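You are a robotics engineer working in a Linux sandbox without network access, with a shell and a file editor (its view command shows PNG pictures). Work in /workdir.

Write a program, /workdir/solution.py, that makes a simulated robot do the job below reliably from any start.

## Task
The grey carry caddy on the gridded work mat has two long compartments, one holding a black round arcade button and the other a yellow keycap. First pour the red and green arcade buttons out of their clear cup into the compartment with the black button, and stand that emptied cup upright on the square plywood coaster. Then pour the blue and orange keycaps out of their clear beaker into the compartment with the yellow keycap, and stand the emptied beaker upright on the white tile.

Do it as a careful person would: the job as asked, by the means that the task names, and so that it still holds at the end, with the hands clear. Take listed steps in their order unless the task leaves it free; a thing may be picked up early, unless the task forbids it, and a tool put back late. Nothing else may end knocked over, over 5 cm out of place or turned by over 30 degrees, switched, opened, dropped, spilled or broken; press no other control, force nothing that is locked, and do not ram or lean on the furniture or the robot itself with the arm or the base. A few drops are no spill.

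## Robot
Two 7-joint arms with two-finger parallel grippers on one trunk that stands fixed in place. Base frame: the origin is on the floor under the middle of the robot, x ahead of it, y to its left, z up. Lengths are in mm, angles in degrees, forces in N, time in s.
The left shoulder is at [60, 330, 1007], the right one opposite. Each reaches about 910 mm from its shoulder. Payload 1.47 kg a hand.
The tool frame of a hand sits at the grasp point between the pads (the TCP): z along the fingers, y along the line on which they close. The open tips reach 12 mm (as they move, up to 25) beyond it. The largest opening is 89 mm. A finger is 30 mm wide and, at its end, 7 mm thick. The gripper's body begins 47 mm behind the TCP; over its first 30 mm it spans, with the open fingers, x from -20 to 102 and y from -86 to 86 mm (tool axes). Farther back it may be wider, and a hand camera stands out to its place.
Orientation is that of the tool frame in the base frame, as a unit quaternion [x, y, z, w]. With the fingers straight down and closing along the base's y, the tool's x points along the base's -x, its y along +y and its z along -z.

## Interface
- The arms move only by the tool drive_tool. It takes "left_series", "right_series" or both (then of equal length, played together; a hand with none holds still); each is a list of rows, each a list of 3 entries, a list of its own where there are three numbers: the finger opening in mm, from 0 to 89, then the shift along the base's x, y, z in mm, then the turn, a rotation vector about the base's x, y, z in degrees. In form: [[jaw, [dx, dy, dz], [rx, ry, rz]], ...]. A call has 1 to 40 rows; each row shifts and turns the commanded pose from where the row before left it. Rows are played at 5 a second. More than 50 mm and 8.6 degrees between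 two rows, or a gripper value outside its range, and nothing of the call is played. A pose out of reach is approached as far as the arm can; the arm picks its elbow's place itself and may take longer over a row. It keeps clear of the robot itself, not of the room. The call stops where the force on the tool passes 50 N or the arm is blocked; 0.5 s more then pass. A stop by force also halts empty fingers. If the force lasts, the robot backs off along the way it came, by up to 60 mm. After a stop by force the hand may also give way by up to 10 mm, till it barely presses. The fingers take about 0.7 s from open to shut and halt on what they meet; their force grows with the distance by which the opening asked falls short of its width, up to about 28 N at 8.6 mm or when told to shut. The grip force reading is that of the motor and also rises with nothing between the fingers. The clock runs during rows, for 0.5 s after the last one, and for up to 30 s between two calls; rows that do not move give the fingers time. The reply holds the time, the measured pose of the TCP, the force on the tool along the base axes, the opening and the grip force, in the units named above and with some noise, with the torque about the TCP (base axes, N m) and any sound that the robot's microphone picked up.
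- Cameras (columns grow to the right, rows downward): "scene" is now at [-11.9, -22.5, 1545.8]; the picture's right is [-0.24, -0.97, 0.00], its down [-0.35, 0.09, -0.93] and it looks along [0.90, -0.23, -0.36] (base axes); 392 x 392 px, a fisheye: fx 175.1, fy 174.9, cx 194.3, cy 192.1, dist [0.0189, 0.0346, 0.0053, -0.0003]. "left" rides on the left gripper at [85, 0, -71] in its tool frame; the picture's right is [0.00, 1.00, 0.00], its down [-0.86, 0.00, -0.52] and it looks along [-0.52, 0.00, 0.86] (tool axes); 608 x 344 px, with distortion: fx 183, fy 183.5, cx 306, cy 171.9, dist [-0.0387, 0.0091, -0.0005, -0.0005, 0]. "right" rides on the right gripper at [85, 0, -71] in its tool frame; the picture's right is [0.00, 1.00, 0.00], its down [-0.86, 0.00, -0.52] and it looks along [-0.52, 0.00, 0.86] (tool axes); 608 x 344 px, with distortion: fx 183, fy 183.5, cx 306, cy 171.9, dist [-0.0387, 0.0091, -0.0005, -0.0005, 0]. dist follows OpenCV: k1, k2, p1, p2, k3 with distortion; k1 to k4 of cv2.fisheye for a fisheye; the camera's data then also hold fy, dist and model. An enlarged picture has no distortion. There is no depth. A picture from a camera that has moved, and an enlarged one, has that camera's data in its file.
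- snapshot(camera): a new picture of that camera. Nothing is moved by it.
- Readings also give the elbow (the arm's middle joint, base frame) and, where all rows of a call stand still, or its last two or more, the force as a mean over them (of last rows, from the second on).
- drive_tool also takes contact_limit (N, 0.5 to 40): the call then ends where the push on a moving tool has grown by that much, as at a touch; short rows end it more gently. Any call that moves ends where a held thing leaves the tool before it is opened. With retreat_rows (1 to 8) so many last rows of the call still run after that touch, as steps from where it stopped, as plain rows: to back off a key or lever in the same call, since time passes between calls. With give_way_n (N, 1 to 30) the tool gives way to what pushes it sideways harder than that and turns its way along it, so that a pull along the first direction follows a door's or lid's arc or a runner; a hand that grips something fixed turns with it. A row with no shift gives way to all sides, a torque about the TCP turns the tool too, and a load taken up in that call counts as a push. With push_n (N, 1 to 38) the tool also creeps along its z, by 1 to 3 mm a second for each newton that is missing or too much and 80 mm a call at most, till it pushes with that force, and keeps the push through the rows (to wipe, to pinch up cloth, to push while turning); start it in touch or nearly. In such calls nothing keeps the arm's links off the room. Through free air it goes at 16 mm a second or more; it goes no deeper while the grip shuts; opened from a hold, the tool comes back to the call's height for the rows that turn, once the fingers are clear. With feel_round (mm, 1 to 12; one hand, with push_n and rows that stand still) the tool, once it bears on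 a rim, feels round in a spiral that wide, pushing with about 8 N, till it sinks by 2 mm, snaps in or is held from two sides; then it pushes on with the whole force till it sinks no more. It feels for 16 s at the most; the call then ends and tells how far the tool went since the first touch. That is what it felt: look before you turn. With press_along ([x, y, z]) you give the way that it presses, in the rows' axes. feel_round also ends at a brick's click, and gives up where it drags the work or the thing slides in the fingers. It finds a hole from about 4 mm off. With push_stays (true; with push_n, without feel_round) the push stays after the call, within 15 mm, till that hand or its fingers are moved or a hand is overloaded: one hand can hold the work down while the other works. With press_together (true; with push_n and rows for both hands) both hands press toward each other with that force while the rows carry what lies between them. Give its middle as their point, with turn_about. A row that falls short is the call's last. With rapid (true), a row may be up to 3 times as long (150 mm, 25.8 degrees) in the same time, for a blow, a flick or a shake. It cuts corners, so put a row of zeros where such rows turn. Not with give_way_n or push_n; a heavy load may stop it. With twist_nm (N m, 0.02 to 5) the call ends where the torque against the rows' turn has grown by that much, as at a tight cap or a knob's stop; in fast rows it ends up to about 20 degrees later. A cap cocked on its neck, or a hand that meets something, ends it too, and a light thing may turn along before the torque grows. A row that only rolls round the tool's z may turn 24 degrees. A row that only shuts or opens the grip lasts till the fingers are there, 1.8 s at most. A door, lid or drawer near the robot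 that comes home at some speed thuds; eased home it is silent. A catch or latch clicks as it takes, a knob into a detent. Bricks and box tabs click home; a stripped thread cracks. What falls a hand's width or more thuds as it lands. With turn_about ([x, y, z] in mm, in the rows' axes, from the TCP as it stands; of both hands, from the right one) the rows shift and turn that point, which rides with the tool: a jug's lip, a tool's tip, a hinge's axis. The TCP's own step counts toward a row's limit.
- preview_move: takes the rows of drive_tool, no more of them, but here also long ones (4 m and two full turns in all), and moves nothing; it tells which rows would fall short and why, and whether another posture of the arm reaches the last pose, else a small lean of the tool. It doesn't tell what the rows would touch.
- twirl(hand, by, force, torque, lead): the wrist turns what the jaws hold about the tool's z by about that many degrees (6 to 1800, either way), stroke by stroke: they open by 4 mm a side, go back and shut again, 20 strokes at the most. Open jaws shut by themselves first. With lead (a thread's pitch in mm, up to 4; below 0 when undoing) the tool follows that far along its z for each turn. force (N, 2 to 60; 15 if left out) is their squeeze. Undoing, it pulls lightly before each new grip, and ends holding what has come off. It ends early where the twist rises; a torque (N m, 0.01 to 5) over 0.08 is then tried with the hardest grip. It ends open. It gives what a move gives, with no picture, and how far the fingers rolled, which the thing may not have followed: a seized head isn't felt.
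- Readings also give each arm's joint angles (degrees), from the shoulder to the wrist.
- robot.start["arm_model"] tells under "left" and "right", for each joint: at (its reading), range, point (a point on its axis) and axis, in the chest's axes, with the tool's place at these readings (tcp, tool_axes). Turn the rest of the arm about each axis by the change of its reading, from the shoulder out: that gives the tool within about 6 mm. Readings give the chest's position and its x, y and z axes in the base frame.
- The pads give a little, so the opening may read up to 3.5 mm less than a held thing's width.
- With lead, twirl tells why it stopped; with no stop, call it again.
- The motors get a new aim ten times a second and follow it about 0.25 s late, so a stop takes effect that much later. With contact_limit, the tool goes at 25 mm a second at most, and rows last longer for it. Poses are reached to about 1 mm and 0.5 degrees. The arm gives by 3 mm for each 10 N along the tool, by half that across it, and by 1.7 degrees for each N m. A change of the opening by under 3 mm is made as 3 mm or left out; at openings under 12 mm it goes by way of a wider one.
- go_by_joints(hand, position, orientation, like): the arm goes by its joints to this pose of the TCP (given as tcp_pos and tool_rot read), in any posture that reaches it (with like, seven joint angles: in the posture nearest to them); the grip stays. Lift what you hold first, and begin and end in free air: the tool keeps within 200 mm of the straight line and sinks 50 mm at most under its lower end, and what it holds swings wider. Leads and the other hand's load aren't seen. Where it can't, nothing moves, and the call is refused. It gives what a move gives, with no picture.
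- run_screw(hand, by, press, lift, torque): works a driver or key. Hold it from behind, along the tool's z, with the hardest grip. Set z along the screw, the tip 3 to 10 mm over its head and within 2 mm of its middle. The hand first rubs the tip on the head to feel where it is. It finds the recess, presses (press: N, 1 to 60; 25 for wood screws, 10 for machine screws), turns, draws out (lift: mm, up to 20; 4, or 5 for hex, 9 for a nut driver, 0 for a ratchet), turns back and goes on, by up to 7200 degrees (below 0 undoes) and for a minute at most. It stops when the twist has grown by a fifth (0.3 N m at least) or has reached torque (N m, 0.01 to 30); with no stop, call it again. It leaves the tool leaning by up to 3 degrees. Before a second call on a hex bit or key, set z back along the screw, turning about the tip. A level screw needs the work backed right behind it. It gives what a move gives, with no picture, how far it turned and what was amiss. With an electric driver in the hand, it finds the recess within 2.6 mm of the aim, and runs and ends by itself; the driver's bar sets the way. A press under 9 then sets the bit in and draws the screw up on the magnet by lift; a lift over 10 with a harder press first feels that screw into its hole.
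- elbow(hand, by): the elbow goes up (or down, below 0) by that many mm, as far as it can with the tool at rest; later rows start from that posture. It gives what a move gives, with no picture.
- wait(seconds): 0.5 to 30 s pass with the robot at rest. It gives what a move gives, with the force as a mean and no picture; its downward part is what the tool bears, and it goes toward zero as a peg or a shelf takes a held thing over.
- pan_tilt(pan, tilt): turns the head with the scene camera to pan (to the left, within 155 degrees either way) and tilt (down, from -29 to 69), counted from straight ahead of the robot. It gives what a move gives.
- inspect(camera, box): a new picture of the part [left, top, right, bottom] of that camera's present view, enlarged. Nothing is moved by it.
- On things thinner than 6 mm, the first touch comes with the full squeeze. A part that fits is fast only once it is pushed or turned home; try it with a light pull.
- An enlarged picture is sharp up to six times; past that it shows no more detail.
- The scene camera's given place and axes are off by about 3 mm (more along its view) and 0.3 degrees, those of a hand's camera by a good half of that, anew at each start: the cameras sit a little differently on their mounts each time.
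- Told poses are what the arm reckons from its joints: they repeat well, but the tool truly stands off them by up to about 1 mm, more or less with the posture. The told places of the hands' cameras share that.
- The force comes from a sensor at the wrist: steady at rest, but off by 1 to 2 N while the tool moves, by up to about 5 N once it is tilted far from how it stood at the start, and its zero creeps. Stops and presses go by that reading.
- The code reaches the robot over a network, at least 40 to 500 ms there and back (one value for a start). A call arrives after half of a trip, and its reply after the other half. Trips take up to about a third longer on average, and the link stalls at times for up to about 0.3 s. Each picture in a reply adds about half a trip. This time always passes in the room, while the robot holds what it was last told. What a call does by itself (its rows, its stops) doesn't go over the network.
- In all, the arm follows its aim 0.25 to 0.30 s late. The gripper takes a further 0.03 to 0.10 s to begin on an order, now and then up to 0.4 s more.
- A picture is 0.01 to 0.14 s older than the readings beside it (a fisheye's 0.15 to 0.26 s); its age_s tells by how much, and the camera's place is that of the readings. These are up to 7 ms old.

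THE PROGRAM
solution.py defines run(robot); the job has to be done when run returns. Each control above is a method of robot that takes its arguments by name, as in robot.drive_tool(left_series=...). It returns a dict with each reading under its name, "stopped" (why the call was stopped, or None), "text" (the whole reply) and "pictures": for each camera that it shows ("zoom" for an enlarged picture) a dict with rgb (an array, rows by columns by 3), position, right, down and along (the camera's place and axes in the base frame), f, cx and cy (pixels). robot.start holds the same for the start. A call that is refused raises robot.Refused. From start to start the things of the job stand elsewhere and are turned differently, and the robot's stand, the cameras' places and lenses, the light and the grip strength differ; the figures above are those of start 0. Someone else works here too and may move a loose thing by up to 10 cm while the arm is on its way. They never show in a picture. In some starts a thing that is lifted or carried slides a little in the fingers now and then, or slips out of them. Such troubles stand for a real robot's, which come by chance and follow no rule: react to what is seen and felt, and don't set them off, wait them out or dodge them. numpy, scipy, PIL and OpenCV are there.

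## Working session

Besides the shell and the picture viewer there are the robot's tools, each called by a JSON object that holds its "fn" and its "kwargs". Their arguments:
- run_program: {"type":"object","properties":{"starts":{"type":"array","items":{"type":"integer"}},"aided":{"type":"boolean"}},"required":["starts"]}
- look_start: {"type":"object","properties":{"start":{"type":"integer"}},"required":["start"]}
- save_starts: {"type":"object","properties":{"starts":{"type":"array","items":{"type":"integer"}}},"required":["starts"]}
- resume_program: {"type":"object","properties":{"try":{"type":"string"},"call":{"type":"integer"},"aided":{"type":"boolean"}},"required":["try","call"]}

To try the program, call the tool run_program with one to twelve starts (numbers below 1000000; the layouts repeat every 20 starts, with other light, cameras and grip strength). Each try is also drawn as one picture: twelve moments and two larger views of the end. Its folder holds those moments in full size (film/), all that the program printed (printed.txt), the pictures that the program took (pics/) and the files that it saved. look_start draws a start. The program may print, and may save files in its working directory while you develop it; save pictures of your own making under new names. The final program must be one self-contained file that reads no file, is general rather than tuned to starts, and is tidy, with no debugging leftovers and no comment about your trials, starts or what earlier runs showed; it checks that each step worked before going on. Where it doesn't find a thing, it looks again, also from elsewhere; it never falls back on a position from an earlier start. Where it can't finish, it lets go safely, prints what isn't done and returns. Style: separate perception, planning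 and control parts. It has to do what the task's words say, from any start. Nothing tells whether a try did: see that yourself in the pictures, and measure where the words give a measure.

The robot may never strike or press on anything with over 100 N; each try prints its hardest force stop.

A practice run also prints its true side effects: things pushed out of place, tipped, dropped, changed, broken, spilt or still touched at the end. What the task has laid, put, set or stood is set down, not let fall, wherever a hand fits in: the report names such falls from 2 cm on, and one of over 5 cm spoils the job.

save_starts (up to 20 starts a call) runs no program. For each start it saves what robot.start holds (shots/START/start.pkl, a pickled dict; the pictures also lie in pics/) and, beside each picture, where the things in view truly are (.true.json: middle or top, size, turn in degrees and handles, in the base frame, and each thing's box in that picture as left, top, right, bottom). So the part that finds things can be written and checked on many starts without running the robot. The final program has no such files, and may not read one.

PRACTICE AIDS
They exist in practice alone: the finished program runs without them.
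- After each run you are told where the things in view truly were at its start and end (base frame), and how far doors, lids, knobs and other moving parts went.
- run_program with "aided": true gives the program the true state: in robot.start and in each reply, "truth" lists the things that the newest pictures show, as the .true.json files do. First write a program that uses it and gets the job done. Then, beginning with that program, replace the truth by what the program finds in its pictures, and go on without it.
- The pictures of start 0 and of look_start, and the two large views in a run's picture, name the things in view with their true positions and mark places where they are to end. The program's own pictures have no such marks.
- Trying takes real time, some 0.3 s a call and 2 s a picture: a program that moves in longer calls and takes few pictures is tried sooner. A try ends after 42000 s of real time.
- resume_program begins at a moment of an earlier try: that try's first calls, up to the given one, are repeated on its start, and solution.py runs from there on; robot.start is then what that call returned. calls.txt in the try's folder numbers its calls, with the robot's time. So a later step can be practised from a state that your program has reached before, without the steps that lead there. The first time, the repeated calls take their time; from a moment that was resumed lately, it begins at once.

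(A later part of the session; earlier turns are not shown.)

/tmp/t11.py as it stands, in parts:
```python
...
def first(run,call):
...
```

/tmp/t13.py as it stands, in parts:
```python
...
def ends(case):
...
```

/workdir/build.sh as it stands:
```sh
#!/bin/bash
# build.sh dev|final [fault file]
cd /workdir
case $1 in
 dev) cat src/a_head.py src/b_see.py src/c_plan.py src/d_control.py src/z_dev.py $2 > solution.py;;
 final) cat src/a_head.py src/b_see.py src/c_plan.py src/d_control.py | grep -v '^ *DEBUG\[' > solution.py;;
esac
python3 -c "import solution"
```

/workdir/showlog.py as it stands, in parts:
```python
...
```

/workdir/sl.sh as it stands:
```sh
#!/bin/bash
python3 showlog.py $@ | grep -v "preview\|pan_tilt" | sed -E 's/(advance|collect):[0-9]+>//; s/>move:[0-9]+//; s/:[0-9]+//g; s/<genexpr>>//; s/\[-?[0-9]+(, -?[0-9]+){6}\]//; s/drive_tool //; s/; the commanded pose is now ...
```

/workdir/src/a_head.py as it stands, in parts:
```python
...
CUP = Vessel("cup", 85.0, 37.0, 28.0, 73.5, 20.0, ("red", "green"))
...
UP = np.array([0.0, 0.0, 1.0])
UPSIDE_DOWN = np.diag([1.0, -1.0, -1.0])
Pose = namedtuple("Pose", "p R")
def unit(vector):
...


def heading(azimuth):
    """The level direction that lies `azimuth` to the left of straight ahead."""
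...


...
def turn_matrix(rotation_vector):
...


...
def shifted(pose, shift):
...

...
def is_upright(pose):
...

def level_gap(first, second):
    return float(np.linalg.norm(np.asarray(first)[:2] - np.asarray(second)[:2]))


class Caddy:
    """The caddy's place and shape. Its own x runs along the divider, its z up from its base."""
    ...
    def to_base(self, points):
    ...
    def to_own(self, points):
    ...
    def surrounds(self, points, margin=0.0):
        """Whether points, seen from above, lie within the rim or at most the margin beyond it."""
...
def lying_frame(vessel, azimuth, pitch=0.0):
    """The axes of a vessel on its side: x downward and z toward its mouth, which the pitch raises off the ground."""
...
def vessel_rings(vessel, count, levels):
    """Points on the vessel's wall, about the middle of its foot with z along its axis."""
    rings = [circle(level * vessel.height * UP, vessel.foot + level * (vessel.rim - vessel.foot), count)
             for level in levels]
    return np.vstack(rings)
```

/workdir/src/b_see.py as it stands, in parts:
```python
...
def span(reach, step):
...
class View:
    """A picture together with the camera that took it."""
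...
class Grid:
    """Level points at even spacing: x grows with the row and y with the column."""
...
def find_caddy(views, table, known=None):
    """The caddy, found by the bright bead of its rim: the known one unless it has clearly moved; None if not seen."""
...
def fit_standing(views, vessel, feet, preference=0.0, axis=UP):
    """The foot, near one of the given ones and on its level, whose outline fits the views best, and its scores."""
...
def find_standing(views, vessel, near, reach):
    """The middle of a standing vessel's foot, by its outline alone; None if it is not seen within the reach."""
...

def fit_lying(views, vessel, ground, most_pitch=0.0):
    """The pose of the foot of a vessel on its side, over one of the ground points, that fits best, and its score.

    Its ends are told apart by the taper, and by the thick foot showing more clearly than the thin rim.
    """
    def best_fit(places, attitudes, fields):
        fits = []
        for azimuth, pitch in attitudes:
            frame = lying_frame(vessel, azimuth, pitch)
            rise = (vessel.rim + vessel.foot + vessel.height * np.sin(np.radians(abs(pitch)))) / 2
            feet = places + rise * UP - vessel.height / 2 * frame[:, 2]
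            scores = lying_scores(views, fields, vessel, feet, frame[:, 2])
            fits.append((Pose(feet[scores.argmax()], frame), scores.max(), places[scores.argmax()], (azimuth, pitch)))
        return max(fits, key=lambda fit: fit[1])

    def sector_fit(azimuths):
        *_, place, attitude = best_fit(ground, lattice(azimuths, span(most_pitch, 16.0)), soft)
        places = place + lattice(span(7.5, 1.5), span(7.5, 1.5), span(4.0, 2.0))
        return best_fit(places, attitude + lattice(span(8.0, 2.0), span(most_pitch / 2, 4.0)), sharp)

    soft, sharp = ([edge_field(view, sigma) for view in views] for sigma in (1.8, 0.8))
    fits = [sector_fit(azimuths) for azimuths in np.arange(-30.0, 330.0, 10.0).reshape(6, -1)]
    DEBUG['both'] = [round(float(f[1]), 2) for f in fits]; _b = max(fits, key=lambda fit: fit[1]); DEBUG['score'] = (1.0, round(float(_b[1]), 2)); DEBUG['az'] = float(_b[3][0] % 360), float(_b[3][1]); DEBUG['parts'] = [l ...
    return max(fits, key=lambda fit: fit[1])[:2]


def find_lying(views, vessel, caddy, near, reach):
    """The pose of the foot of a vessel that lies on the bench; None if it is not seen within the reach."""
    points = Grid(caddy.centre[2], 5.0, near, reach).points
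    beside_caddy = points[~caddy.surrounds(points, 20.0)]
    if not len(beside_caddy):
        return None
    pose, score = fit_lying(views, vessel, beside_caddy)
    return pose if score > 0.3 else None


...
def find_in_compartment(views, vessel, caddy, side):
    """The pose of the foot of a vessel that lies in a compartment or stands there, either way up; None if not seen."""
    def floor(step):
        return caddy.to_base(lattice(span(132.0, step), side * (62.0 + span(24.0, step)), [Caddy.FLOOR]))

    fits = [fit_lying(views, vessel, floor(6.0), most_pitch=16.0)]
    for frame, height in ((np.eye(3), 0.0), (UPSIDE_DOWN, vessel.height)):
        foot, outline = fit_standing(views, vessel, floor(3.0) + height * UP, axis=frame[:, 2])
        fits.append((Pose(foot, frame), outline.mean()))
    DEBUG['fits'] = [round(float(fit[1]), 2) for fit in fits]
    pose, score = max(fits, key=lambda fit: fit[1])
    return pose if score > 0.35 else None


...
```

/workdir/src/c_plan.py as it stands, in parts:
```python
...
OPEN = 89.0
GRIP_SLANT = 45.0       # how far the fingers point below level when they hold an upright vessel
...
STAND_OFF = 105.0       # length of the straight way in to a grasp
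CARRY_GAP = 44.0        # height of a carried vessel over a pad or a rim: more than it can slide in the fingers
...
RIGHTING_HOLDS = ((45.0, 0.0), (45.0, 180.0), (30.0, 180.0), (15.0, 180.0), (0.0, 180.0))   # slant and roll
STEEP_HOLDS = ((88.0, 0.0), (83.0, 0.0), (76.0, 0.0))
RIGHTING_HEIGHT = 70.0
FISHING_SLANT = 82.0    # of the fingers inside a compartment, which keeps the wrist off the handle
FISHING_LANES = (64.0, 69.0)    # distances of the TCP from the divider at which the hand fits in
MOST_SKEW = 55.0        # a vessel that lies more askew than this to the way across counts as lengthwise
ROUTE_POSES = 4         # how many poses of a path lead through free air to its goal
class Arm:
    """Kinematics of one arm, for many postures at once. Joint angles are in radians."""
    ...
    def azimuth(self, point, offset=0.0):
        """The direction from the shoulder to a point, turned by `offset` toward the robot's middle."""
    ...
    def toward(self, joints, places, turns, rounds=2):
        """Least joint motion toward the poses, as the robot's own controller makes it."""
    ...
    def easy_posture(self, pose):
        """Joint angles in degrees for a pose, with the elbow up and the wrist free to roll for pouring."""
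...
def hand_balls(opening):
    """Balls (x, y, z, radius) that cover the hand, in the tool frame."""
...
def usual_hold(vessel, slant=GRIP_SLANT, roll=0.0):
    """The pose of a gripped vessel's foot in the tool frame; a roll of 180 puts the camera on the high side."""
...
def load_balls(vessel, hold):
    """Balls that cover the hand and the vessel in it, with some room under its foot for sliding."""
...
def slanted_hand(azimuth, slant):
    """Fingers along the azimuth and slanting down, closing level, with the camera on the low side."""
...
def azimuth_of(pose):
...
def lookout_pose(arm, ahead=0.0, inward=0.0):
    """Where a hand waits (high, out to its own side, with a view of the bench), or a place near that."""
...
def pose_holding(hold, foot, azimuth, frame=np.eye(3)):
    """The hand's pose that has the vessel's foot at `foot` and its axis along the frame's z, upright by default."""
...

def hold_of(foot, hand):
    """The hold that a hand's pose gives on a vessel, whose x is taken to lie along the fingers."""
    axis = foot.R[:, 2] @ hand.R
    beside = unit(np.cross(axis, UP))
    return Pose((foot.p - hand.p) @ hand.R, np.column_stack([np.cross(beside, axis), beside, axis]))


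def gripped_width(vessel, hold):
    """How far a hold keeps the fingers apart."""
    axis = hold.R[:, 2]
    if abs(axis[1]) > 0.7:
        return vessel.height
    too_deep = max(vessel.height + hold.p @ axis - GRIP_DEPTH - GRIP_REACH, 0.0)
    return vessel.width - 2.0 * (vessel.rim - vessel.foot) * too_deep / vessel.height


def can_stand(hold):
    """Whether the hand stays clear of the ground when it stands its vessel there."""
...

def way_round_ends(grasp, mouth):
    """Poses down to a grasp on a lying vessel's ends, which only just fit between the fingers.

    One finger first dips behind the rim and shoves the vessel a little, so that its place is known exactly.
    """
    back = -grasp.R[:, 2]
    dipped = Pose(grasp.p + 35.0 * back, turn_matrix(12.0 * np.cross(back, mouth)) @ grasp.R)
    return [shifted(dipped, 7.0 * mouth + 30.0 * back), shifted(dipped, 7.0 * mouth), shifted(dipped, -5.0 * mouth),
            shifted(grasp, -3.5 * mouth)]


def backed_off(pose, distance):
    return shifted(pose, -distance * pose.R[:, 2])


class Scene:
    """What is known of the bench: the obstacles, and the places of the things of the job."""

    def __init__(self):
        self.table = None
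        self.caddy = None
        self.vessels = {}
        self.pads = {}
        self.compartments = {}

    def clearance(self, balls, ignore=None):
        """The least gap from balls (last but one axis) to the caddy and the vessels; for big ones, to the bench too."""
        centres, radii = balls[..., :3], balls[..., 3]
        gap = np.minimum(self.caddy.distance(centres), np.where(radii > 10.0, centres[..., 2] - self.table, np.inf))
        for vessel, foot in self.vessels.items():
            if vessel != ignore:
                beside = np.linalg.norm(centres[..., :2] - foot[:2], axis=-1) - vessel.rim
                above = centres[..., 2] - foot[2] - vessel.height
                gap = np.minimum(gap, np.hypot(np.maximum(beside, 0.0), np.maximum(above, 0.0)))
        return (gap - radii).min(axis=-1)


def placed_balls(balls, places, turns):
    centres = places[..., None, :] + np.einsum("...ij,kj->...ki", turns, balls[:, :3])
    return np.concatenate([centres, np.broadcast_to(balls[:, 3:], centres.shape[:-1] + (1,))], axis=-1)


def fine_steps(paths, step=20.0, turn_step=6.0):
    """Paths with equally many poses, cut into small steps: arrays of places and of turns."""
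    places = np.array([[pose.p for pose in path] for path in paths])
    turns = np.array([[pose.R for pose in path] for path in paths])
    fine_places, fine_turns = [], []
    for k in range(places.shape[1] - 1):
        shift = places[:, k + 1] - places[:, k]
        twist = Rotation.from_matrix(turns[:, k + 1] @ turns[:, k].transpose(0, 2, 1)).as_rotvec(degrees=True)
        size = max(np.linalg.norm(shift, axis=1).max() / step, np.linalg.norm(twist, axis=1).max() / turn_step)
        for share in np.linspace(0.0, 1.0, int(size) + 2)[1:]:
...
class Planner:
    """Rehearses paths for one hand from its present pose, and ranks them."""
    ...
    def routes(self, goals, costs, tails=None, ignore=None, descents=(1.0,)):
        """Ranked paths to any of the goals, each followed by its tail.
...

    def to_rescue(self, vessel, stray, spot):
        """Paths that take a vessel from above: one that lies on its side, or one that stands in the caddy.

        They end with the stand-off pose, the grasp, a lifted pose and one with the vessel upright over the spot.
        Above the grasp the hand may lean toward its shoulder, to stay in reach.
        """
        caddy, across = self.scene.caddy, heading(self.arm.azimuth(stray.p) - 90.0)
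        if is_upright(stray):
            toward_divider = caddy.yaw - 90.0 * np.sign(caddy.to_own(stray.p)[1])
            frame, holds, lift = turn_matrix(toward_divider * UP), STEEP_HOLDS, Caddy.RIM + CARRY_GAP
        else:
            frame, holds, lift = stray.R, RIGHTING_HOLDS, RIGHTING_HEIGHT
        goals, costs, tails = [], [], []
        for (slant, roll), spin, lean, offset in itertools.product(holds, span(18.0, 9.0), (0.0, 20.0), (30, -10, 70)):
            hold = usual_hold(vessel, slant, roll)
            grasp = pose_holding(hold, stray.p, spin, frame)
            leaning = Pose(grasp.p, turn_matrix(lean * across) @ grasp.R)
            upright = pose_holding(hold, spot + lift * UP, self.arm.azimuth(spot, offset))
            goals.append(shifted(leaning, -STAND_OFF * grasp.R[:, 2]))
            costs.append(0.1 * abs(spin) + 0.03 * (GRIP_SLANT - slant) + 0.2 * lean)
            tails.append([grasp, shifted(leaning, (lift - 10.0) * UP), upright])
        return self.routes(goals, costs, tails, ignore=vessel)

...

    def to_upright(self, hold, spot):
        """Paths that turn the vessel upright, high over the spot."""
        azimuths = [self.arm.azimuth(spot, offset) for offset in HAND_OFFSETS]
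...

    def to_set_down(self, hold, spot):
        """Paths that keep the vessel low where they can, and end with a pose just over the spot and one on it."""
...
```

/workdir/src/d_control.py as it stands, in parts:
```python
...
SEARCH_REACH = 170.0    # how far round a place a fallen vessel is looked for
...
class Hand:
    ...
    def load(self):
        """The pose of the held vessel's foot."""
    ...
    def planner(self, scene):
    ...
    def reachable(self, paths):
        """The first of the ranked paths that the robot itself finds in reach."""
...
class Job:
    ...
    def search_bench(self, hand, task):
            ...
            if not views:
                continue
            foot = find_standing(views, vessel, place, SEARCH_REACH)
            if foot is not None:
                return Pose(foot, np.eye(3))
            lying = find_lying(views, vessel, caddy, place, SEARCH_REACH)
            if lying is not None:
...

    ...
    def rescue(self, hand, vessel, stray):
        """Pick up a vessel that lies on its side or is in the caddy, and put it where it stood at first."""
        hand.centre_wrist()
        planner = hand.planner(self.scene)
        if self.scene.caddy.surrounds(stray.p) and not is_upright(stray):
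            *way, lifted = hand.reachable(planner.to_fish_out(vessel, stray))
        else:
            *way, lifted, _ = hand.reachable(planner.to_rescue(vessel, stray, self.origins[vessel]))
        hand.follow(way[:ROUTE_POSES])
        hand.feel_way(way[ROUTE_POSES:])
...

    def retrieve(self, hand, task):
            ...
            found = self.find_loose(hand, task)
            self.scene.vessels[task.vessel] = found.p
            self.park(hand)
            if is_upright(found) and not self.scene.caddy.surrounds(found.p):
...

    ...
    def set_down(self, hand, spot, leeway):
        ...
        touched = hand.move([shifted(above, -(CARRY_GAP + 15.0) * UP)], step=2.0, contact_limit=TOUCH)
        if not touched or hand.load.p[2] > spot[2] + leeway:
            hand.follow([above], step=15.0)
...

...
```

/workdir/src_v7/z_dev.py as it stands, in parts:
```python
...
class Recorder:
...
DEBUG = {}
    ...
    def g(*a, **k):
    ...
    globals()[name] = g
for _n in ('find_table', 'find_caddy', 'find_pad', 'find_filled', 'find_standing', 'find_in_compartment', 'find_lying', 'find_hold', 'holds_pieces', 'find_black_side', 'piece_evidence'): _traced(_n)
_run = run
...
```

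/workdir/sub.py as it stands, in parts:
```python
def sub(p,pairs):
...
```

```bash
cd /workdir; cat > /tmp/e2.py <<'E'
import sys; sys.path.insert(0,'/workdir')
from sub import sub
sub('a_head.py',[
('''def level_gap(first, second):''','''def is_lying(pose):
    return abs(pose.R[2, 2]) < 0.9


def level_gap(first, second):'''),
('''    return np.vstack(rings)
''','''    return np.vstack(rings)


def lowest_point(vessel, pose):
    """The height of the lowest point of a vessel whose foot has the given pose."""
    return pose.p[2] + (vessel_rings(vessel, 16, (0.0, 1.0)) @ pose.R[2]).min()
''')])
sub('b_see.py',[
('''def fit_lying(views''','''def fit_on_end(views, vessel, ground):
    """The pose of the foot of a vessel that stands on one of the ground points, and its score.

    It is taken to be upside down only where that fits clearly better.
    """
    upright, upright_outline = fit_standing(views, vessel, ground)
    inverted, inverted_outline = fit_standing(views, vessel, ground + vessel.height * UP, axis=-UP)
    DEBUG['ends'] = [round(float(upright_outline.mean()), 2), round(float(inverted_outline.mean()), 2)]
    fits = (Pose(upright, np.eye(3)), upright_outline.mean()), (Pose(inverted, UPSIDE_DOWN), inverted_outline.mean() - 0.08)
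    return max(fits, key=lambda fit: fit[1])


def fit_lying(views'''),
(('''    fits = [fit_lying(views, vessel, floor(6.0), most_pitch=16.0)]''','''    pose, score = max(fits, key=lambda fit: fit[1])
    return pose if score > 0.35'''),
'''    fits = fit_on_end(views, vessel, floor(3.0)), fit_lying(views, vessel, floor(6.0), most_pitch=16.0)
    DEBUG['fits'] = [round(float(fit[1]), 2) for fit in fits]
'''),
])
sub('c_plan.py',[
('''STEEP_HOLDS = ((88.0, 0.0), (83.0, 0.0), (76.0, 0.0))
''',''),
('''MOST_SKEW = 55.0 ''','''END_DEPTH = 16.0        # how far below its upper end the fingers take a standing vessel from above
MOST_SKEW = 55.0 '''),
(('def hold_of(foot, hand):','def gripped_width('),'''def hold_of(foot, hand):
    """The hold that a hand's pose gives on a vessel, whose x is taken to lie along the fingers.

    Unless they close on its ends, the pads swing it parallel to themselves.
    """
    place, axis = (foot.p - hand.p) @ hand.R, foot.R[:, 2] @ hand.R
    if abs(axis[1]) < 0.7:
        swing = Rotation.align_vectors(unit(axis * (1.0, 0.0, 1.0)), axis)[0]
        place, axis = swing.apply(place), swing.apply(axis)
    beside = unit(np.cross(axis, UP))
    return Pose(place, np.column_stack([np.cross(beside, axis), beside, axis]))


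'''),
(('def way_round_ends(grasp, mouth):','class Scene:'),'''def backed_off(pose, distance):
    return shifted(pose, -distance * pose.R[:, 2])


def way_round_ends(grasp, mouth):
    """Poses down to a grasp on a lying vessel's ends, which only just fit between the fingers.

    One finger first dips behind the rim and shoves the vessel a little, so that its place is known exactly.
    """
    back = -grasp.R[:, 2]
    dipped = Pose(grasp.p + 35.0 * back, turn_matrix(12.0 * np.cross(back, mouth)) @ grasp.R)
    return [shifted(dipped, 7.0 * mouth + 30.0 * back), shifted(dipped, 7.0 * mouth), shifted(dipped, -5.0 * mouth),
            shifted(grasp, -3.5 * mouth)]


def ways_to_lying(vessel, stray, inward, off_divider):
    """Ways in, each with its cost, to a vessel that lies in the caddy: to its flanks or, if lengthwise, its ends."""
    mouth, skew = stray.R[:, 2], (azimuth_of(stray) - inward + 90.0) % 180.0 - 90.0
    middle, lengthwise = stray.p + vessel.height / 2 * mouth, abs(skew) > MOST_SKEW
    if not lengthwise:
        attitudes = [(np.clip(skew, -most, most), roll) for most in (12.0, 20.0) for roll in span(30.0, 10.0)]
    elif vessel.height < OPEN:
        slope = np.degrees(np.arcsin(mouth[2])) * np.sign(mouth @ heading(inward + 90.0))
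        attitudes = [(skew - 90.0 * np.sign(skew), slope)]
    else:
        return
    for (yaw, roll), lane, rise in itertools.product(attitudes, FISHING_LANES, (10.0, 18.0)):
        ahead = heading(inward + yaw)
        turn = turn_matrix(roll * ahead) @ slanted_hand(inward + yaw, FISHING_SLANT)
        grasp = Pose(middle - rise * turn[:, 2] + (off_divider - lane) * ahead, turn)
        way_in = way_round_ends(grasp, mouth) if lengthwise else [backed_off(grasp, 50.0), grasp]
        yield way_in, 0.1 * abs(skew - yaw) + 0.1 * abs(roll) + 0.5 * rise


def ways_to_standing(vessel, stray, inward):
    """Ways in, each with its cost, to the upper end of a vessel that stands either way up."""
    top = stray.p + vessel.height * is_upright(stray) * UP
    for yaw, roll, slant, aside in itertools.product(span(20.0, 20.0), span(20.0, 10.0), (86.0, 80.0), (0.0, 7.0)):
        ahead = heading(inward + yaw)
        grasp = Pose(top - END_DEPTH * UP - aside * ahead, turn_matrix(roll * ahead) @ slanted_hand(inward + yaw, slant))
        yield [backed_off(grasp, 50.0), grasp], 0.05 * abs(yaw) + 0.2 * abs(roll) + 0.4 * aside


'''),
(('    def to_rescue(self, vessel, stray, spot):','    def to_upright('),'''    def to_right(self, vessel, stray, spot):
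        """Paths that take a vessel that lies on the bench in such a way that it can be stood up.

        They end with the stand-off pose, the grasp, a lifted pose and one with the vessel upright over the spot.
        Above the grasp the hand may lean toward its shoulder, to stay in reach.
        """
        across, goals, costs, tails = heading(self.arm.azimuth(stray.p) - 90.0), [], [], []
        for (slant, roll), spin, lean, offset in itertools.product(RIGHTING_HOLDS, span(18.0, 9.0), LEANS, (30, -10, 70)):
            hold = usual_hold(vessel, slant, roll)
            grasp = pose_holding(hold, stray.p, spin, stray.R)
            leaning = Pose(grasp.p, turn_matrix(lean * across) @ grasp.R)
            upright = pose_holding(hold, spot + RIGHTING_HEIGHT * UP, self.arm.azimuth(spot, offset))
            goals.append(shifted(leaning, -STAND_OFF * grasp.R[:, 2]))
            costs.append(0.1 * abs(spin) + 0.03 * (GRIP_SLANT - slant) + 0.2 * lean)
            tails.append([grasp, shifted(leaning, (RIGHTING_HEIGHT - 10.0) * UP), upright])
        return self.routes(goals, costs, tails, ignore=vessel)

    def to_fish_out(self, vessel, stray):
        """Paths that take a vessel from above. They end with the way in, the grasp and a pose lifted over the rim.

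        The hand only fits into the caddy with its fingers closing along the compartment and its camera outward.
        """
        caddy, across = self.scene.caddy, heading(self.arm.azimuth(stray.p) - 90.0)
        off_divider = caddy.to_own(stray.p + vessel.height / 2 * stray.R[:, 2])[1]
        inward = caddy.yaw - 90.0 * np.sign(off_divider)
        if is_lying(stray):
            ways = ways_to_lying(vessel, stray, inward, abs(off_divider))
        else:
            ways = ways_to_standing(vessel, stray, inward)
        goals, costs, tails = [], [], []
        for (way_in, cost), lean in itertools.product(ways, LEANS):
            grasp = way_in[-1]
            clear = min(abs(caddy.to_own(grasp.p)[1]) - FISHING_LANES[0], 0.0) * heading(inward)
            lifted = Pose(grasp.p + clear + (Caddy.RIM + 30.0) * UP, turn_matrix(lean * across) @ grasp.R)
            goals.append(lifted)
            costs.append(cost + 0.1 * lean)
            tails.append(way_in + [lifted])
        return self.routes(goals, costs, tails, ignore=vessel) if goals else []

    def to_lay_down(self, vessel, hold, spot):
        """Paths that end with the vessel on its side, its mouth rather toward the arm: just over the spot and on it.

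        Where the hand needs the room, the vessel's foot stays a little raised.
        """
        rests, costs = [], []
        for offset, pitch in itertools.product(span(150.0, 30.0), (0.0, -10.0, -20.0)):
            frame = lying_frame(vessel, self.arm.azimuth(spot, offset) + 180.0, pitch)
            foot = spot - vessel.height / 2 * frame[:, 2]
            foot[2] += spot[2] - lowest_point(vessel, Pose(foot, frame))
            rests.append(pose_holding(hold, foot, 0.0, frame))
            costs.append(0.02 * abs(offset) - 0.2 * pitch)
        return self.routes([shifted(rest, CARRY_GAP * UP) for rest in rests], costs, [[rest] for rest in rests])

'''),
('''RIGHTING_HEIGHT = 70.0
''','''RIGHTING_HEIGHT = 70.0
LEANS = (0.0, 20.0)     # of a steep hand toward its shoulder, which keeps it in reach higher up
'''),
])
sub('d_control.py',[
('''            foot = find_standing(views, vessel, place, SEARCH_REACH)
            if foot is not None:
                return Pose(foot, np.eye(3))
''','''            standing = find_on_end(views, vessel, place, SEARCH_REACH)
            if standing is not None:
                return standing
'''),
('''        """Pick up a vessel that lies on its side or is in the caddy, and put it where it stood at first."""''',
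 '''        """Pick up a vessel that has fallen over or is in the caddy, and put it where it stood at first."""'''),
('''        if self.scene.caddy.surrounds(stray.p) and not is_upright(stray):
            *way, lifted = hand.reachable(planner.to_fish_out(vessel, stray))
        else:
            *way, lifted, _ = hand.reachable(planner.to_rescue(vessel, stray, self.origins[vessel]))
''','''        if is_lying(stray) and not self.scene.caddy.surrounds(stray.p):
            *way, lifted, _ = hand.reachable(planner.to_right(vessel, stray, self.origins[vessel]))
        else:
            *way, lifted = hand.reachable(planner.to_fish_out(vessel, stray))
'''),
('''        if not touched or hand.load.p[2] > spot[2] + leeway:''','''        if not touched or lowest_point(vessel, hand.load) > spot[2] + leeway:'''),
('''            self.scene.vessels[task.vessel] = found.p
''','''            self.scene.vessels[task.vessel] = np.append(found.p[:2], lowest_point(task.vessel, found))
'''),
])
sub('b_see.py',[
('''def find_lying(views''','''def find_on_end(views, vessel, near, reach):
    """The pose of the foot of a vessel that stands on the bench, either way up; None if not seen within the reach."""
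    pose, score = fit_on_end(views, vessel, Grid(near[2], 3.0, near, reach).points.reshape(-1, 3))
    return pose if score > 0.32 else None


def find_lying(views''')])
E
python3 /tmp/e2.py; sed -i "s/'find_standing', /'find_standing', 'find_on_end', /" src/z_dev.py
cat > /tmp/t16.py <<'E'
import sys,time,pickle,glob; sys.path.insert(0,'/workdir')
from solution import *
import solution
np.set_printoptions(precision=2,suppress=True)
st=pickle.load(open(sorted(glob.glob('/workdir/shots/*/start.pkl'))[0],'rb'))
arm=Arm(st,'right'); sc=Scene(); sc.table=811.
def check(P,path):
    places,turns=fine_steps([[P.pose]+path]); j=P.joints[None]; miss=0; el=999; room=999
    for k in range(places.shape[1]):
        j,e,_=arm.toward(j,places[:,k],turns[:,k],rounds=3); miss=max(miss,e[0]); el=min(el,np.degrees(j[0,3])); room=min(room,np.degrees(np.minimum(j-arm.low,arm.high-j)).min())
    return round(miss,1),round(el),round(room),np.degrees(j[0])
for c in ((811,-50),(700,-190),(620,0)):
  sc.caddy=Caddy((*c,811),0); spot=sc.caddy.to_base((-45,-275,0))
  pose=lookout_pose(arm); j=arm.easy_posture(pose); 
  roll=-arm.inward*j[-1]; pose=Pose(pose.p,pose.R@turn_matrix(roll*UP)); j[-1]=0
  for x,y,inv in ((-22,-36,0),(-105,-48,1),(-130,-62,0),(-130,-70,1),(60,-85,0),(-40,-80,1),(-45,-275,1)):
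    P=Planner(arm,sc,pose,j,hand_balls(OPEN))
    stray=Pose(sc.caddy.to_base((x,y,4+85*inv)),UPSIDE_DOWN if inv else np.eye(3))
    t=time.time(); paths=Planner.to_fish_out(P,CUP,stray); t=round(time.time()-t,1)
    print(c,x,y,'inv' if inv else 'up',len(paths),'t',t,end=' ')
    if not paths: print(); continue
    p=paths[0]; g=p[-2]; *r,jj=check(P,p)
    print('tcp',sc.caddy.to_own(g.p).round(),'z',g.R[:,2],'gap',sc.clearance(placed_balls(hand_balls(OPEN),*g)).round(1),r,end=' ')
    hold=hold_of(stray,g); P2=Planner(arm,sc,p[-1],jj,load_balls(CUP,hold))
    ps=P2.to_lay_down(CUP,hold,spot) if not can_stand(hold) else P2.to_set_down(hold,spot)
    print('| w',round(gripped_width(CUP,hold)),len(ps),end=' ')
    if ps: print('axis',(ps[0][-1].R@hold.R)[:,2],check(P2,ps[0])[:3],sc.clearance(placed_balls(P2.balls,*ps[0][-1])).round(1))
    else: print()
E
./build.sh dev; python3 /tmp/t16.py
```

```text
(811, -50) -22 -36 up 144 t 1.9 tcp [-22. -43.  73.] z [ 0.34  0.17 -0.93] gap 0.1 [np.float64(0.0), 43, 21] | w 74 99 axis [-0. -0.  1.] (np.float64(0.0), 39, 17) 83.7
(811, -50) -105 -48 inv 80 t 1.9 tcp [-107.  -55.   73.] z [-0.26  0.28 -0.93] gap 6.5 [np.float64(29.5), -13, -35] | w 65 76 axis [ 0.87 -0.49 -0.07] (np.float64(114.6), 60, 20) 18.7
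(811, -50) -130 -62 up 0 t 1.9 
(811, -50) -130 -70 inv 0 t 1.6 
(811, -50) 60 -85 up 88 t 1.9 tcp [ 60. -85.  73.] z [ 0.34 -0.05 -0.94] gap 4.0 [np.float64(50.0), 4, -18] | w 74 102 axis [0. 0. 1.] (np.float64(16.7), 24, 2) 88.9
(811, -50) -40 -80 inv 176 t 1.8 tcp [-40. -80.  73.] z [ 0.17  0.07 -0.98] gap 9.5 [np.float64(0.0), 52, 30] | w 65 35 axis [ 0.84 -0.48 -0.24] (np.float64(0.0), 75, 23) 19.1
(811, -50) -45 -275 inv 480 t 1.9 tcp [ -45. -275.   73.] z [ 0.17  0.07 -0.98] gap 82.5 [np.float64(0.1), 40, 18] | w 65 48 axis [ 0.48  0.84 -0.24] (np.float64(0.4), 53, 31) 39.2
(700, -190) -22 -36 up 144 t 1.8 tcp [-22. -43.  73.] z [ 0.    0.17 -0.98] gap 3.2 [np.float64(0.0), 65, 43] | w 74 99 axis [-0.  0.  1.] (np.float64(0.0), 63, 34) 74.3
(700, -190) -105 -48 inv 80 t 1.9 tcp [-105.  -48.   73.] z [-0.34  0.07 -0.94] gap 6.9 [np.float64(0.0), 58, 36] | w 65 36 axis [ 0.68  0.73 -0.07] (np.float64(0.1), 58, 30) 14.7
(700, -190) -130 -62 up 0 t 1.8 
(700, -190) -130 -70 inv 0 t 1.7 
(700, -190) 60 -85 up 88 t 1.7 tcp [ 60. -85.  73.] z [ 0.17  0.07 -0.98] gap 5.8 [np.float64(0.0), 45, 23] | w 74 102 axis [-0. -0.  1.] (np.float64(0.0), 42, 20) 70.4
(700, -190) -40 -80 inv 176 t 1.8 tcp [-40. -80.  73.] z [ 0.    0.07 -1.  ] gap 12.4 [np.float64(0.0), 72, 50] | w 65 37 axis [ 0.22  0.97 -0.07] (np.float64(0.0), 59, 37) 14.7
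(700, -190) -45 -275 inv 480 t 1.8 tcp [ -45. -275.   73.] z [ 0.    0.07 -1.  ] gap 92.9 [np.float64(0.0), 66, 44] | w 65 52 axis [ 0.22  0.97 -0.07] (np.float64(0.0), 60, 38) 14.7
(620, 0) -22 -36 up 144 t 1.7 tcp [-22. -43.  73.] z [ 0.    0.17 -0.98] gap 3.2 [np.float64(0.0), 80, 58] | w 74 99 axis [ 0. -0.  1.] (np.float64(0.0), 59, 31) 88.4
(620, 0) -105 -48 inv 80 t 1.6 tcp [-105.  -48.   73.] z [-0.34  0.07 -0.94] gap 6.9 [np.float64(0.0), 72, 50] | w 65 39 axis [ 0.89 -0.39 -0.24] (np.float64(0.0), 72, 18) 32.8
(620, 0) -130 -62 up 0 t 1.7 
(620, 0) -130 -70 inv 0 t 1.7 
(620, 0) 60 -85 up 88 t 1.6 tcp [ 60. -85.  73.] z [ 0.    0.07 -1.  ] gap 8.9 [np.float64(0.2), 37, 15] | w 74 102 axis [ 0. -0.  1.] (np.float64(0.8), 37, 15) 80.5
(620, 0) -40 -80 inv 176 t 1.6 tcp [-40. -80.  73.] z [ 0.    0.07 -1.  ] gap 12.4 [np.float64(0.0), 83, 56] | w 65 37 axis [ 0.89 -0.39 -0.24] (np.float64(0.0), 83, 18) 32.8
(620, 0) -45 -275 inv 480 t 1.5 tcp [ -45. -275.   73.] z [ 0.    0.17 -0.98] gap 92.4 [np.float64(0.0), 91, 67] | w 65 55 axis [ 0.4   0.91 -0.07] (np.float64(0.1), 103, 24) 23.0
```

```bash
cd /workdir; ./build.sh dev src/fault_s.py
```

```text
(no output)
```

{"fn": "resume_program", "kwargs": {"try": "053_start140", "call": 52}}

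```text
start 140: the program ran to its end; ended at 414 s after 92 calls; force stops 0; side effects: measuring cup was dropped, not set down; picture: runs/054_start140/film.png
truly, at the start (base frame, mm): empty measuring cup middle [766.0, -330.0, 856.0], turned -90.0 degrees; caddy top [811.0, -109.0, 817.0], turned 0.0 degrees; arcade button middle [766.0, -317.0, 827.0], turned -90.0 degrees; arcade button middle [766.0, -343.0, 827.0], turned -90.0 degrees; plywood coaster middle [645.0, -347.0, 815.0], turned -156.0 degrees; lab beaker middle [779.0, 210.0, 860.0], turned 0.0 degrees; caddy top [811.0, 8.0, 817.0], turned 0.0 degrees; transfer tile middle [727.0, 345.0, 816.0], turned 161.0 degrees
truly, at the end (base frame, mm): empty measuring cup middle [791.0, -87.0, 860.0], turned 42.0 degrees; caddy top [800.0, -96.0, 817.0], turned -4.0 degrees; arcade button middle [680.0, -91.0, 827.0], turned -39.0 degrees; arcade button middle [866.0, -82.0, 827.0], turned -25.0 degrees; plywood coaster middle [645.0, -347.0, 815.0], turned -156.0 degrees; lab beaker middle [779.0, 210.0, 860.0], turned 0.0 degrees; caddy top [809.0, 21.0, 817.0], turned -4.0 degrees; transfer tile middle [727.0, 345.0, 816.0], turned 161.0 degrees
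truly, parts that move: wide cabinet first drawer slides from 0 (shut) to 317 (open) mm: 0 at the start, 0 to 0 on the way, 0 at the end
STRAY [-11. -49.  46.] az 0 slope 90 400 paths
  best [-11. -49.  73.] [ 0.35  0.15 -0.93] [-0.94  0.07 -0.34]
Trying again, because the fingers did not close on the cup.
STRAY [-10. -49.  46.] az 0 slope 90 400 paths
  best [-10. -49.  73.] [ 0.35  0.05 -0.94] [-0.94  0.07 -0.34]
Trying again, because the right hand was stopped (stopped in row 13 (right hand): the force on the tool changed by as much as was asked; the commanded pose now lies on the row's line, as far along as the tool got).
STRAY [-10. -49.  46.] az 0 slope 90 400 paths
  best [-10. -49.  73.] [ 0.35  0.05 -0.94] [-0.94  0.07 -0.34]
gave up the right hand was stopped (stopped in row 15 (right hand): the force on the tool changed by as much as was asked; the commanded pose now lies on the row's line, as far along as the tool got)
```

{"fn": "resume_program", "kwargs": {"try": "053_start142", "call": 79}}

```text
start 142: the program ran to its end; ended at 546 s after 201 calls; force stops 0; side effects: coaster was pushed out of place; picture: runs/055_start142/film.png
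truly, at the start (base frame, mm): empty measuring cup middle [655.0, -469.0, 856.0], turned -90.0 degrees; caddy top [700.0, -248.0, 817.0], turned 0.0 degrees; arcade button middle [655.0, -456.0, 827.0], turned -90.0 degrees; arcade button middle [655.0, -482.0, 827.0], turned -90.0 degrees; plywood coaster middle [520.0, -633.0, 815.0], turned -49.0 degrees; lab beaker middle [668.0, 71.0, 860.0], turned 0.0 degrees; caddy top [700.0, -131.0, 817.0], turned 0.0 degrees; transfer tile middle [529.0, 51.0, 816.0], turned -98.0 degrees
truly, at the end (base frame, mm): empty measuring cup middle [660.0, -466.0, 856.0], turned 159.0 degrees; caddy top [700.0, -247.0, 817.0], turned 0.0 degrees; arcade button middle [614.0, -248.0, 827.0], turned 162.0 degrees; plywood coaster middle [480.0, -680.0, 815.0], turned -42.0 degrees; lab beaker middle [668.0, 71.0, 860.0], turned 0.0 degrees; caddy top [700.0, -130.0, 817.0], turned 0.0 degrees; transfer tile middle [529.0, 51.0, 816.0], turned -98.0 degrees; carry caddy middle [700.0, -189.0, 918.0], turned 0.0 degrees
truly, parts that move: end cabinet first drawer slides from 0 (shut) to 383 (open) mm: 0 at the start, 0 to 0 on the way, 0 at the end; wide cabinet first drawer slides from 0 (shut) to 317 (open) mm: 0 at the start, 0 to 0 on the way, 0 at the end; end cabinet second drawer slides from 0 (shut) to 383 (open) mm: 0 at the start, 0 to 0 on the way, 0 at the end
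STRAY [-99. -51.  46.] az 0 slope -90 192 paths
  best [-99. -51.  73.] [-0.17  0.07 -0.98] [-0.98  0.    0.17]
gave up the coaster was not found
```

```bash
cd /workdir; ./sl.sh runs/054_start140 18 92
```

```text
18 wait pick_up>retrieve>find_loose>search_compartment>look_into>view_of>view>view>pictures r 178.2 [645.5, -88.0, 1110.2]  88.7 [0.4, 0.0, -0.4]
21 pick_up>retrieve>find_loose>search_compartment>look_into>park r 180.4 [645.8, -88.4, 1141.1]  88.7 [0.1, -0.4, -0.5]
22 go_by_joints pick_up>retrieve>find_loose>search_compartment>look_into>park>go_by_joints r 183.4 [499.7, -381.3, 1201.8]  88.7 [0.2, -0.4, -0.6]
24 pick_up>retrieve>find_loose>search_compartment>look_into>follow r 191.3 [729.6, -120.9, 1083.2]  88.7 [0.1, 0.3, -1.1]
25 wait pick_up>retrieve>find_loose>search_compartment>look_into>view_of>view>view>pictures r 192.6 [729.6, -121.4, 1083.5]  88.7 [0.1, 0.4, -0.7]
28 pick_up>retrieve>find_loose>search_compartment>look_into>park r 195.0 [728.8, -122.4, 1122.0]  88.7 [0.2, 0.0, -0.7] None ['right hand out of reach, approached as far as the arm can: row 2 (row 2: 
29 go_by_joints pick_up>retrieve>find_loose>search_compartment>look_into>park>go_by_joints r 199.0 [499.4, -380.8, 1202.0]  88.7 [0.6, -0.1, -0.7]
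   see find_in_compartment ['cup', -1] [789.5 -86.  818. ] {'ends': [0.47, 0.31], 'parts': [[0.32, 0.22, 0.45, 0.27]], 'both': [0.24, 0.23, 0.26, 0.25, 0.3, 0.3], 'score': [1.0, 0.3], 'az': [266.0, 0.
30 pick_up>retrieve>rescue>centre_wrist>follow r 223.8 [499.6, -380.5, 1202.1]  88.7 [0.3, 0.1, -0.6]
32 pick_up>retrieve>rescue>follow r 230.3 [788.7, -100.9, 1035.3]  88.7 [0.0, 0.4, -1.4]
33 pick_up>retrieve>rescue>feel_way>follow r 237.3 [790.4, -85.7, 887.9]  88.7 [0.2, 0.0, -0.6]
34 pick_up>retrieve>rescue>grip>set_jaw r 239.0 [790.2, -85.6, 888.2]  81.2 [0.0, 0.2, 0.2]
35 recover>withdraw>let_go>set_jaw r 240.6 [790.3, -85.5, 888.3]  88.7 [-0.1, 0.1, -0.2]
36 recover>withdraw>let_go r 243.0 [753.4, -100.8, 985.3]  88.7 [0.0, -0.2, -0.5]
37 recover>withdraw>park r 245.2 [752.7, -101.1, 1125.9]  88.7 [0.2, 0.3, -0.4] None ['right hand out of reach, approached as far as the arm can: row 6 (row 6: the arm is stretched; short by 16.0 mm a
38 go_by_joints recover>withdraw>park>go_by_joints r 248.2 [500.5, -379.8, 1202.3]  88.7 [0.5, 0.2, -0.7]
40 wait recover>locate_caddy>search>overview>enlarged>pictures r 250.8 [500.5, -379.9, 1202.5]  88.7 [0.3, 0.1, -0.6]
   see find_caddy [] [804. -38. 814.  -4.] {'score': 0.7374851703643799}
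45 pick_up>retrieve>find_loose>search_compartment>look_into>follow r 268.1 [646.0, -85.7, 1109.8]  88.7 [0.2, 0.3, -0.5]
46 wait pick_up>retrieve>find_loose>search_compartment>look_into>view_of>view>view>pictures r 269.4 [646.0, -85.7, 1109.8]  88.7 [0.1, 0.2, -0.6]
49 pick_up>retrieve>find_loose>search_compartment>look_into>park r 271.7 [644.8, -85.4, 1141.9]  88.7 [0.3, -0.2, -0.5]
50 go_by_joints pick_up>retrieve>find_loose>search_compartment>look_into>park>go_by_joints r 274.6 [499.5, -379.9, 1202.0]  88.7 [0.3, 0.2, -0.6]
52 pick_up>retrieve>find_loose>search_compartment>look_into>follow r 282.7 [729.5, -124.0, 1083.7]  88.7 [0.4, 0.8, -0.8]
53 wait pick_up>retrieve>find_loose>search_compartment>look_into>view_of>view>view>pictures r 284.0 [730.5, -124.1, 1083.6]  88.7 [0.2, 0.5, -0.7]
56 pick_up>retrieve>find_loose>search_compartment>look_into>park r 286.4 [729.6, -124.3, 1121.9]  88.7 [0.3, 0.5, -0.7] None ['right hand out of reach, approached as far as the arm can: row 2 (row 2: 
57 go_by_joints pick_up>retrieve>find_loose>search_compartment>look_into>park>go_by_joints r 290.3 [499.4, -380.5, 1202.4]  88.7 [0.1, 0.2, -0.4]
   see find_in_compartment ['cup', -1] [790.5 -86.3 818. ] {'ends': [0.47, 0.31], 'parts': [[0.33, 0.22, 0.46, 0.27]], 'both': [0.24, 0.25, 0.27, 0.25, 0.3, 0.3], 'score': [1.0, 0.3], 'az': [266.0, 0.
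58 pick_up>retrieve>rescue>centre_wrist>follow r 318.3 [500.0, -379.8, 1201.9]  88.7 [0.3, 0.4, -0.4]
60 pick_up>retrieve>rescue>follow r 325.4 [789.4, -102.8, 1035.5]  88.7 [0.2, 0.2, -0.7]
61 pick_up>retrieve>rescue>feel_way>follow r 330.5 [775.0, -90.0, 941.9]  88.7 [-0.1, -1.1, -1.0] stopped in row 13 (right hand): the force on the tool changed by as much as was asked; the commanded p
62 recover>withdraw>let_go>set_jaw r 332.7 [775.5, -89.6, 942.1]  88.7 [0.0, -1.6, -0.5]
63 recover>withdraw>let_go r 334.9 [736.0, -94.5, 1038.7]  88.7 [0.5, 0.4, -0.7]
64 recover>withdraw>park r 336.8 [736.1, -95.1, 1141.6]  88.7 [0.2, 0.2, -0.5]
65 go_by_joints recover>withdraw>park>go_by_joints r 339.3 [499.7, -380.1, 1201.6]  88.7 [0.4, 0.2, -0.6]
67 wait recover>locate_caddy>search>overview>enlarged>pictures r 341.9 [499.5, -380.1, 1201.9]  88.7 [0.2, 0.0, -0.5]
   see find_caddy [] [804. -38. 814.  -4.] {'score': 0.7379968464374542}
72 pick_up>retrieve>find_loose>search_compartment>look_into>follow r 355.0 [644.7, -85.9, 1109.5]  88.7 [0.4, -0.1, -0.4]
73 wait pick_up>retrieve>find_loose>search_compartment>look_into>view_of>view>view>pictures r 356.3 [644.8, -86.3, 1109.8]  88.7 [0.4, 0.0, -0.4]
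76 pick_up>retrieve>find_loose>search_compartment>look_into>park r 358.6 [645.1, -86.0, 1141.2]  88.7 [-0.2, -0.1, -0.4]
77 go_by_joints pick_up>retrieve>find_loose>search_compartment>look_into>park>go_by_joints r 361.4 [499.1, -380.4, 1202.2]  88.7 [0.3, -0.1, -0.2]
79 pick_up>retrieve>find_loose>search_compartment>look_into>follow r 369.1 [729.7, -123.7, 1084.0]  88.7 [0.2, 0.1, 0.1]
80 wait pick_up>retrieve>find_loose>search_compartment>look_into>view_of>view>view>pictures r 370.4 [729.4, -123.8, 1083.3]  88.7 [0.0, 0.1, -0.3]
83 pick_up>retrieve>find_loose>search_compartment>look_into>park r 372.7 [729.2, -125.2, 1124.2]  88.7 [0.3, 0.2, -0.4] None ['right hand out of reach, approached as far as the arm can: row 2 (row 2: 
84 go_by_joints pick_up>retrieve>find_loose>search_compartment>look_into>park>go_by_joints r 376.6 [498.9, -380.0, 1201.7]  88.7 [-0.2, -0.1, -0.5]
   see find_in_compartment ['cup', -1] [790.7 -86.3 818. ] {'ends': [0.46, 0.31], 'parts': [[0.4, 0.24, 0.49, 0.22]], 'both': [0.23, 0.25, 0.27, 0.25, 0.31, 0.3], 'score': [1.0, 0.31], 'az': [260.0, 0
85 pick_up>retrieve>rescue>centre_wrist>follow r 394.7 [499.6, -380.5, 1202.0]  88.7 [-0.4, 0.1, -0.4]
87 pick_up>retrieve>rescue>follow r 400.5 [789.4, -99.8, 1036.7]  88.7 [-0.3, -0.4, -0.1]
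88 pick_up>retrieve>rescue>feel_way>follow r 405.7 [773.0, -89.9, 935.8]  88.7 [-0.1, -0.4, -0.6] stopped in row 15 (right hand): the force on the tool changed by as much as was asked; the commanded p
89 give_up>withdraw>let_go>set_jaw r 407.2 [772.8, -89.7, 936.8]  88.7 [0.3, -2.8, -0.5]
90 give_up>withdraw>let_go r 409.6 [737.0, -94.5, 1035.3]  88.7 [0.5, 0.1, -0.2]
91 give_up>withdraw>park r 411.3 [736.2, -95.2, 1128.3]  88.7 [-0.1, 0.3, -0.2] None ['right hand out of reach, approached as far as the arm can: row 4 (row 4: the arm is stretched; short by 14.0 mm a
92 go_by_joints give_up>withdraw>park>go_by_joints r 413.9 [499.5, -380.0, 1201.5]  88.7 [0.1, -0.1, -0.3]
```

View /workdir/runs/054_start140/film.png

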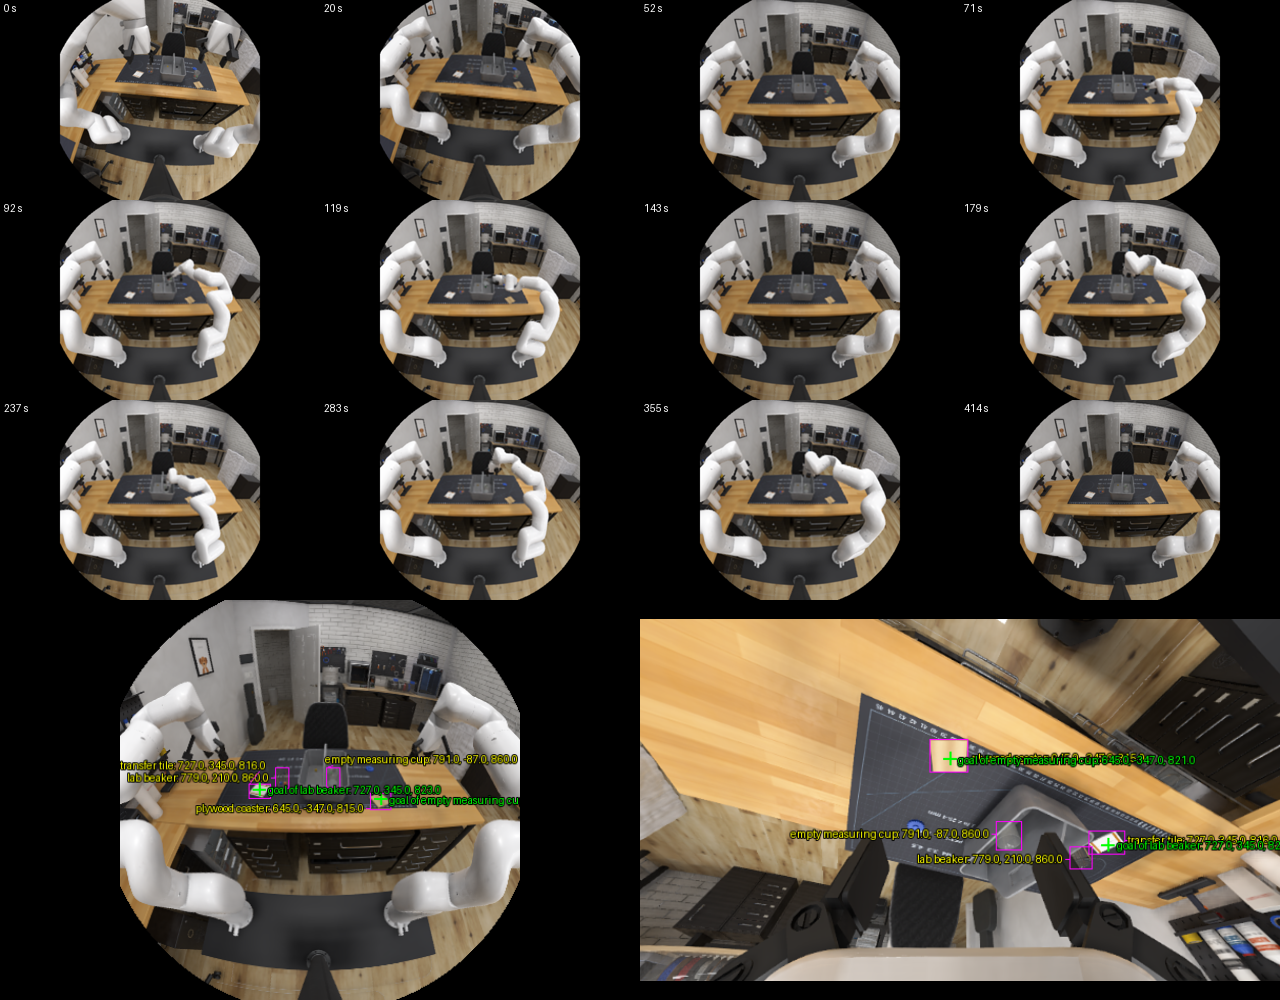

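```bash
cd /workdir; cat > /tmp/t17.py <<'E'
import sys; sys.path.insert(0,'/workdir'); sys.path.insert(0,'/tmp')
from t13 import *
for run,ns in (('053_start140',(20,47,56,71)),('053_start142',(18,22,28,41,77,85,100))):
  for n in ns:
    v=View(load(f'/workdir/runs/{run}/pics/{n:03d}_zoom')); c=find_caddy([v],813.); print(run,n,c and (c.centre,c.yaw),DEBUG['score'])
E
python3 /tmp/t17.py; ls runs/053_start140/film runs/053_start140/pics | head -60 | tr '\n' ' '; sed -n 17,52p runs/053_start140/calls.txt | tr '\n' ';'
```

```text
053_start140 20 (array([808., -48., 813.]), np.float64(0.0)) 0.8187074661254883
053_start140 47 (array([808., -48., 813.]), np.float64(0.0)) 0.8198357224464417
053_start140 56 (array([808., -48., 813.]), np.float64(0.0)) 0.7275903224945068
053_start140 71 (array([802., -38., 813.]), np.float64(-4.0)) 0.800058901309967
053_start142 18 (array([ 700., -194.,  813.]), np.float64(0.0)) 0.7340418100357056
053_start142 22 (array([ 700., -194.,  813.]), np.float64(0.0)) 0.734448254108429
053_start142 28 (array([ 700., -194.,  813.]), np.float64(-0.5)) 0.6317722201347351
053_start142 41 (array([ 700., -192.,  813.]), np.float64(0.0)) 0.7571507692337036
053_start142 77 (array([ 700., -194.,  813.]), np.float64(0.0)) 0.7402732372283936
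053_start142 85 (array([ 700., -194.,  813.]), np.float64(0.0)) 0.6540549397468567
053_start142 100 (array([ 700., -194.,  813.]), np.float64(0.0)) 0.7377826571464539
runs/053_start140/film: 00_0s.png 01_25s.png 02_77s.png 03_112s.png 04_146s.png 05_234s.png 06_302s.png 07_425s.png 08_536s.png 09_665s.png 10_938s.png 11_1007s.png  runs/053_start140/pics: 000_left.json 000_left.png 000_right.json 000_right.png 000_scene.json 000_scene.png 004_left.json 004_left.png 008_left.json 008_left.png 012_right.json 012_right.png 016_right.json 016_right.png 020_zoom.json 020_zoom.png 025_right.json 025_right.png 029_right.json 029_right.png 033_right.json 033_right.png 038_right.json 038_right.png 043_right.json 043_right.png 047_zoom.json 047_zoom.png 048_left.json 048_left.png 052_right.json 052_right.png 056_zoom.json 056_zoom.png 057_left.json 057_left.png 071_zoom.json 071_zoom.png 072_left.json 072_left.png 073_right.json 073_right.png 078_right.json 078_right.png 080_zoom.json 17 55.3 s drive_tool;18 56.5 s wait;19 56.9 s snapshot;20 60.1 s drive_tool;21 61.4 s wait;22 61.7 s snapshot;23 65.2 s drive_tool;24 66.5 s wait;25 66.8 s snapshot;26 69.0 s drive_tool;27 70.8 s drive_tool;28 72.1 s wait;29 72.4 s snapshot;30 75.0 s preview_move;31 76.8 s drive_tool;32 78.1 s wait;33 78.4 s snapshot;34 81.3 s pan_tilt;35 82.7 s wait;36 83.0 s inspect;37 83.5 s snapshot;38 91.8 s drive_tool;39 93.1 s wait;40 93.4 s snapshot;41 96.1 s pan_tilt;42 97.4 s wait;43 97.7 s inspect;44 98.2 s snapshot;45 112.5 s drive_tool;46 113.9 s drive_tool;47 115.7 s wait;48 118.6 s drive_tool;49 120.2 s drive_tool;50 122.4 s drive_tool;51 124.1 s drive_tool;52 128.4 s go_by_joints;
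```

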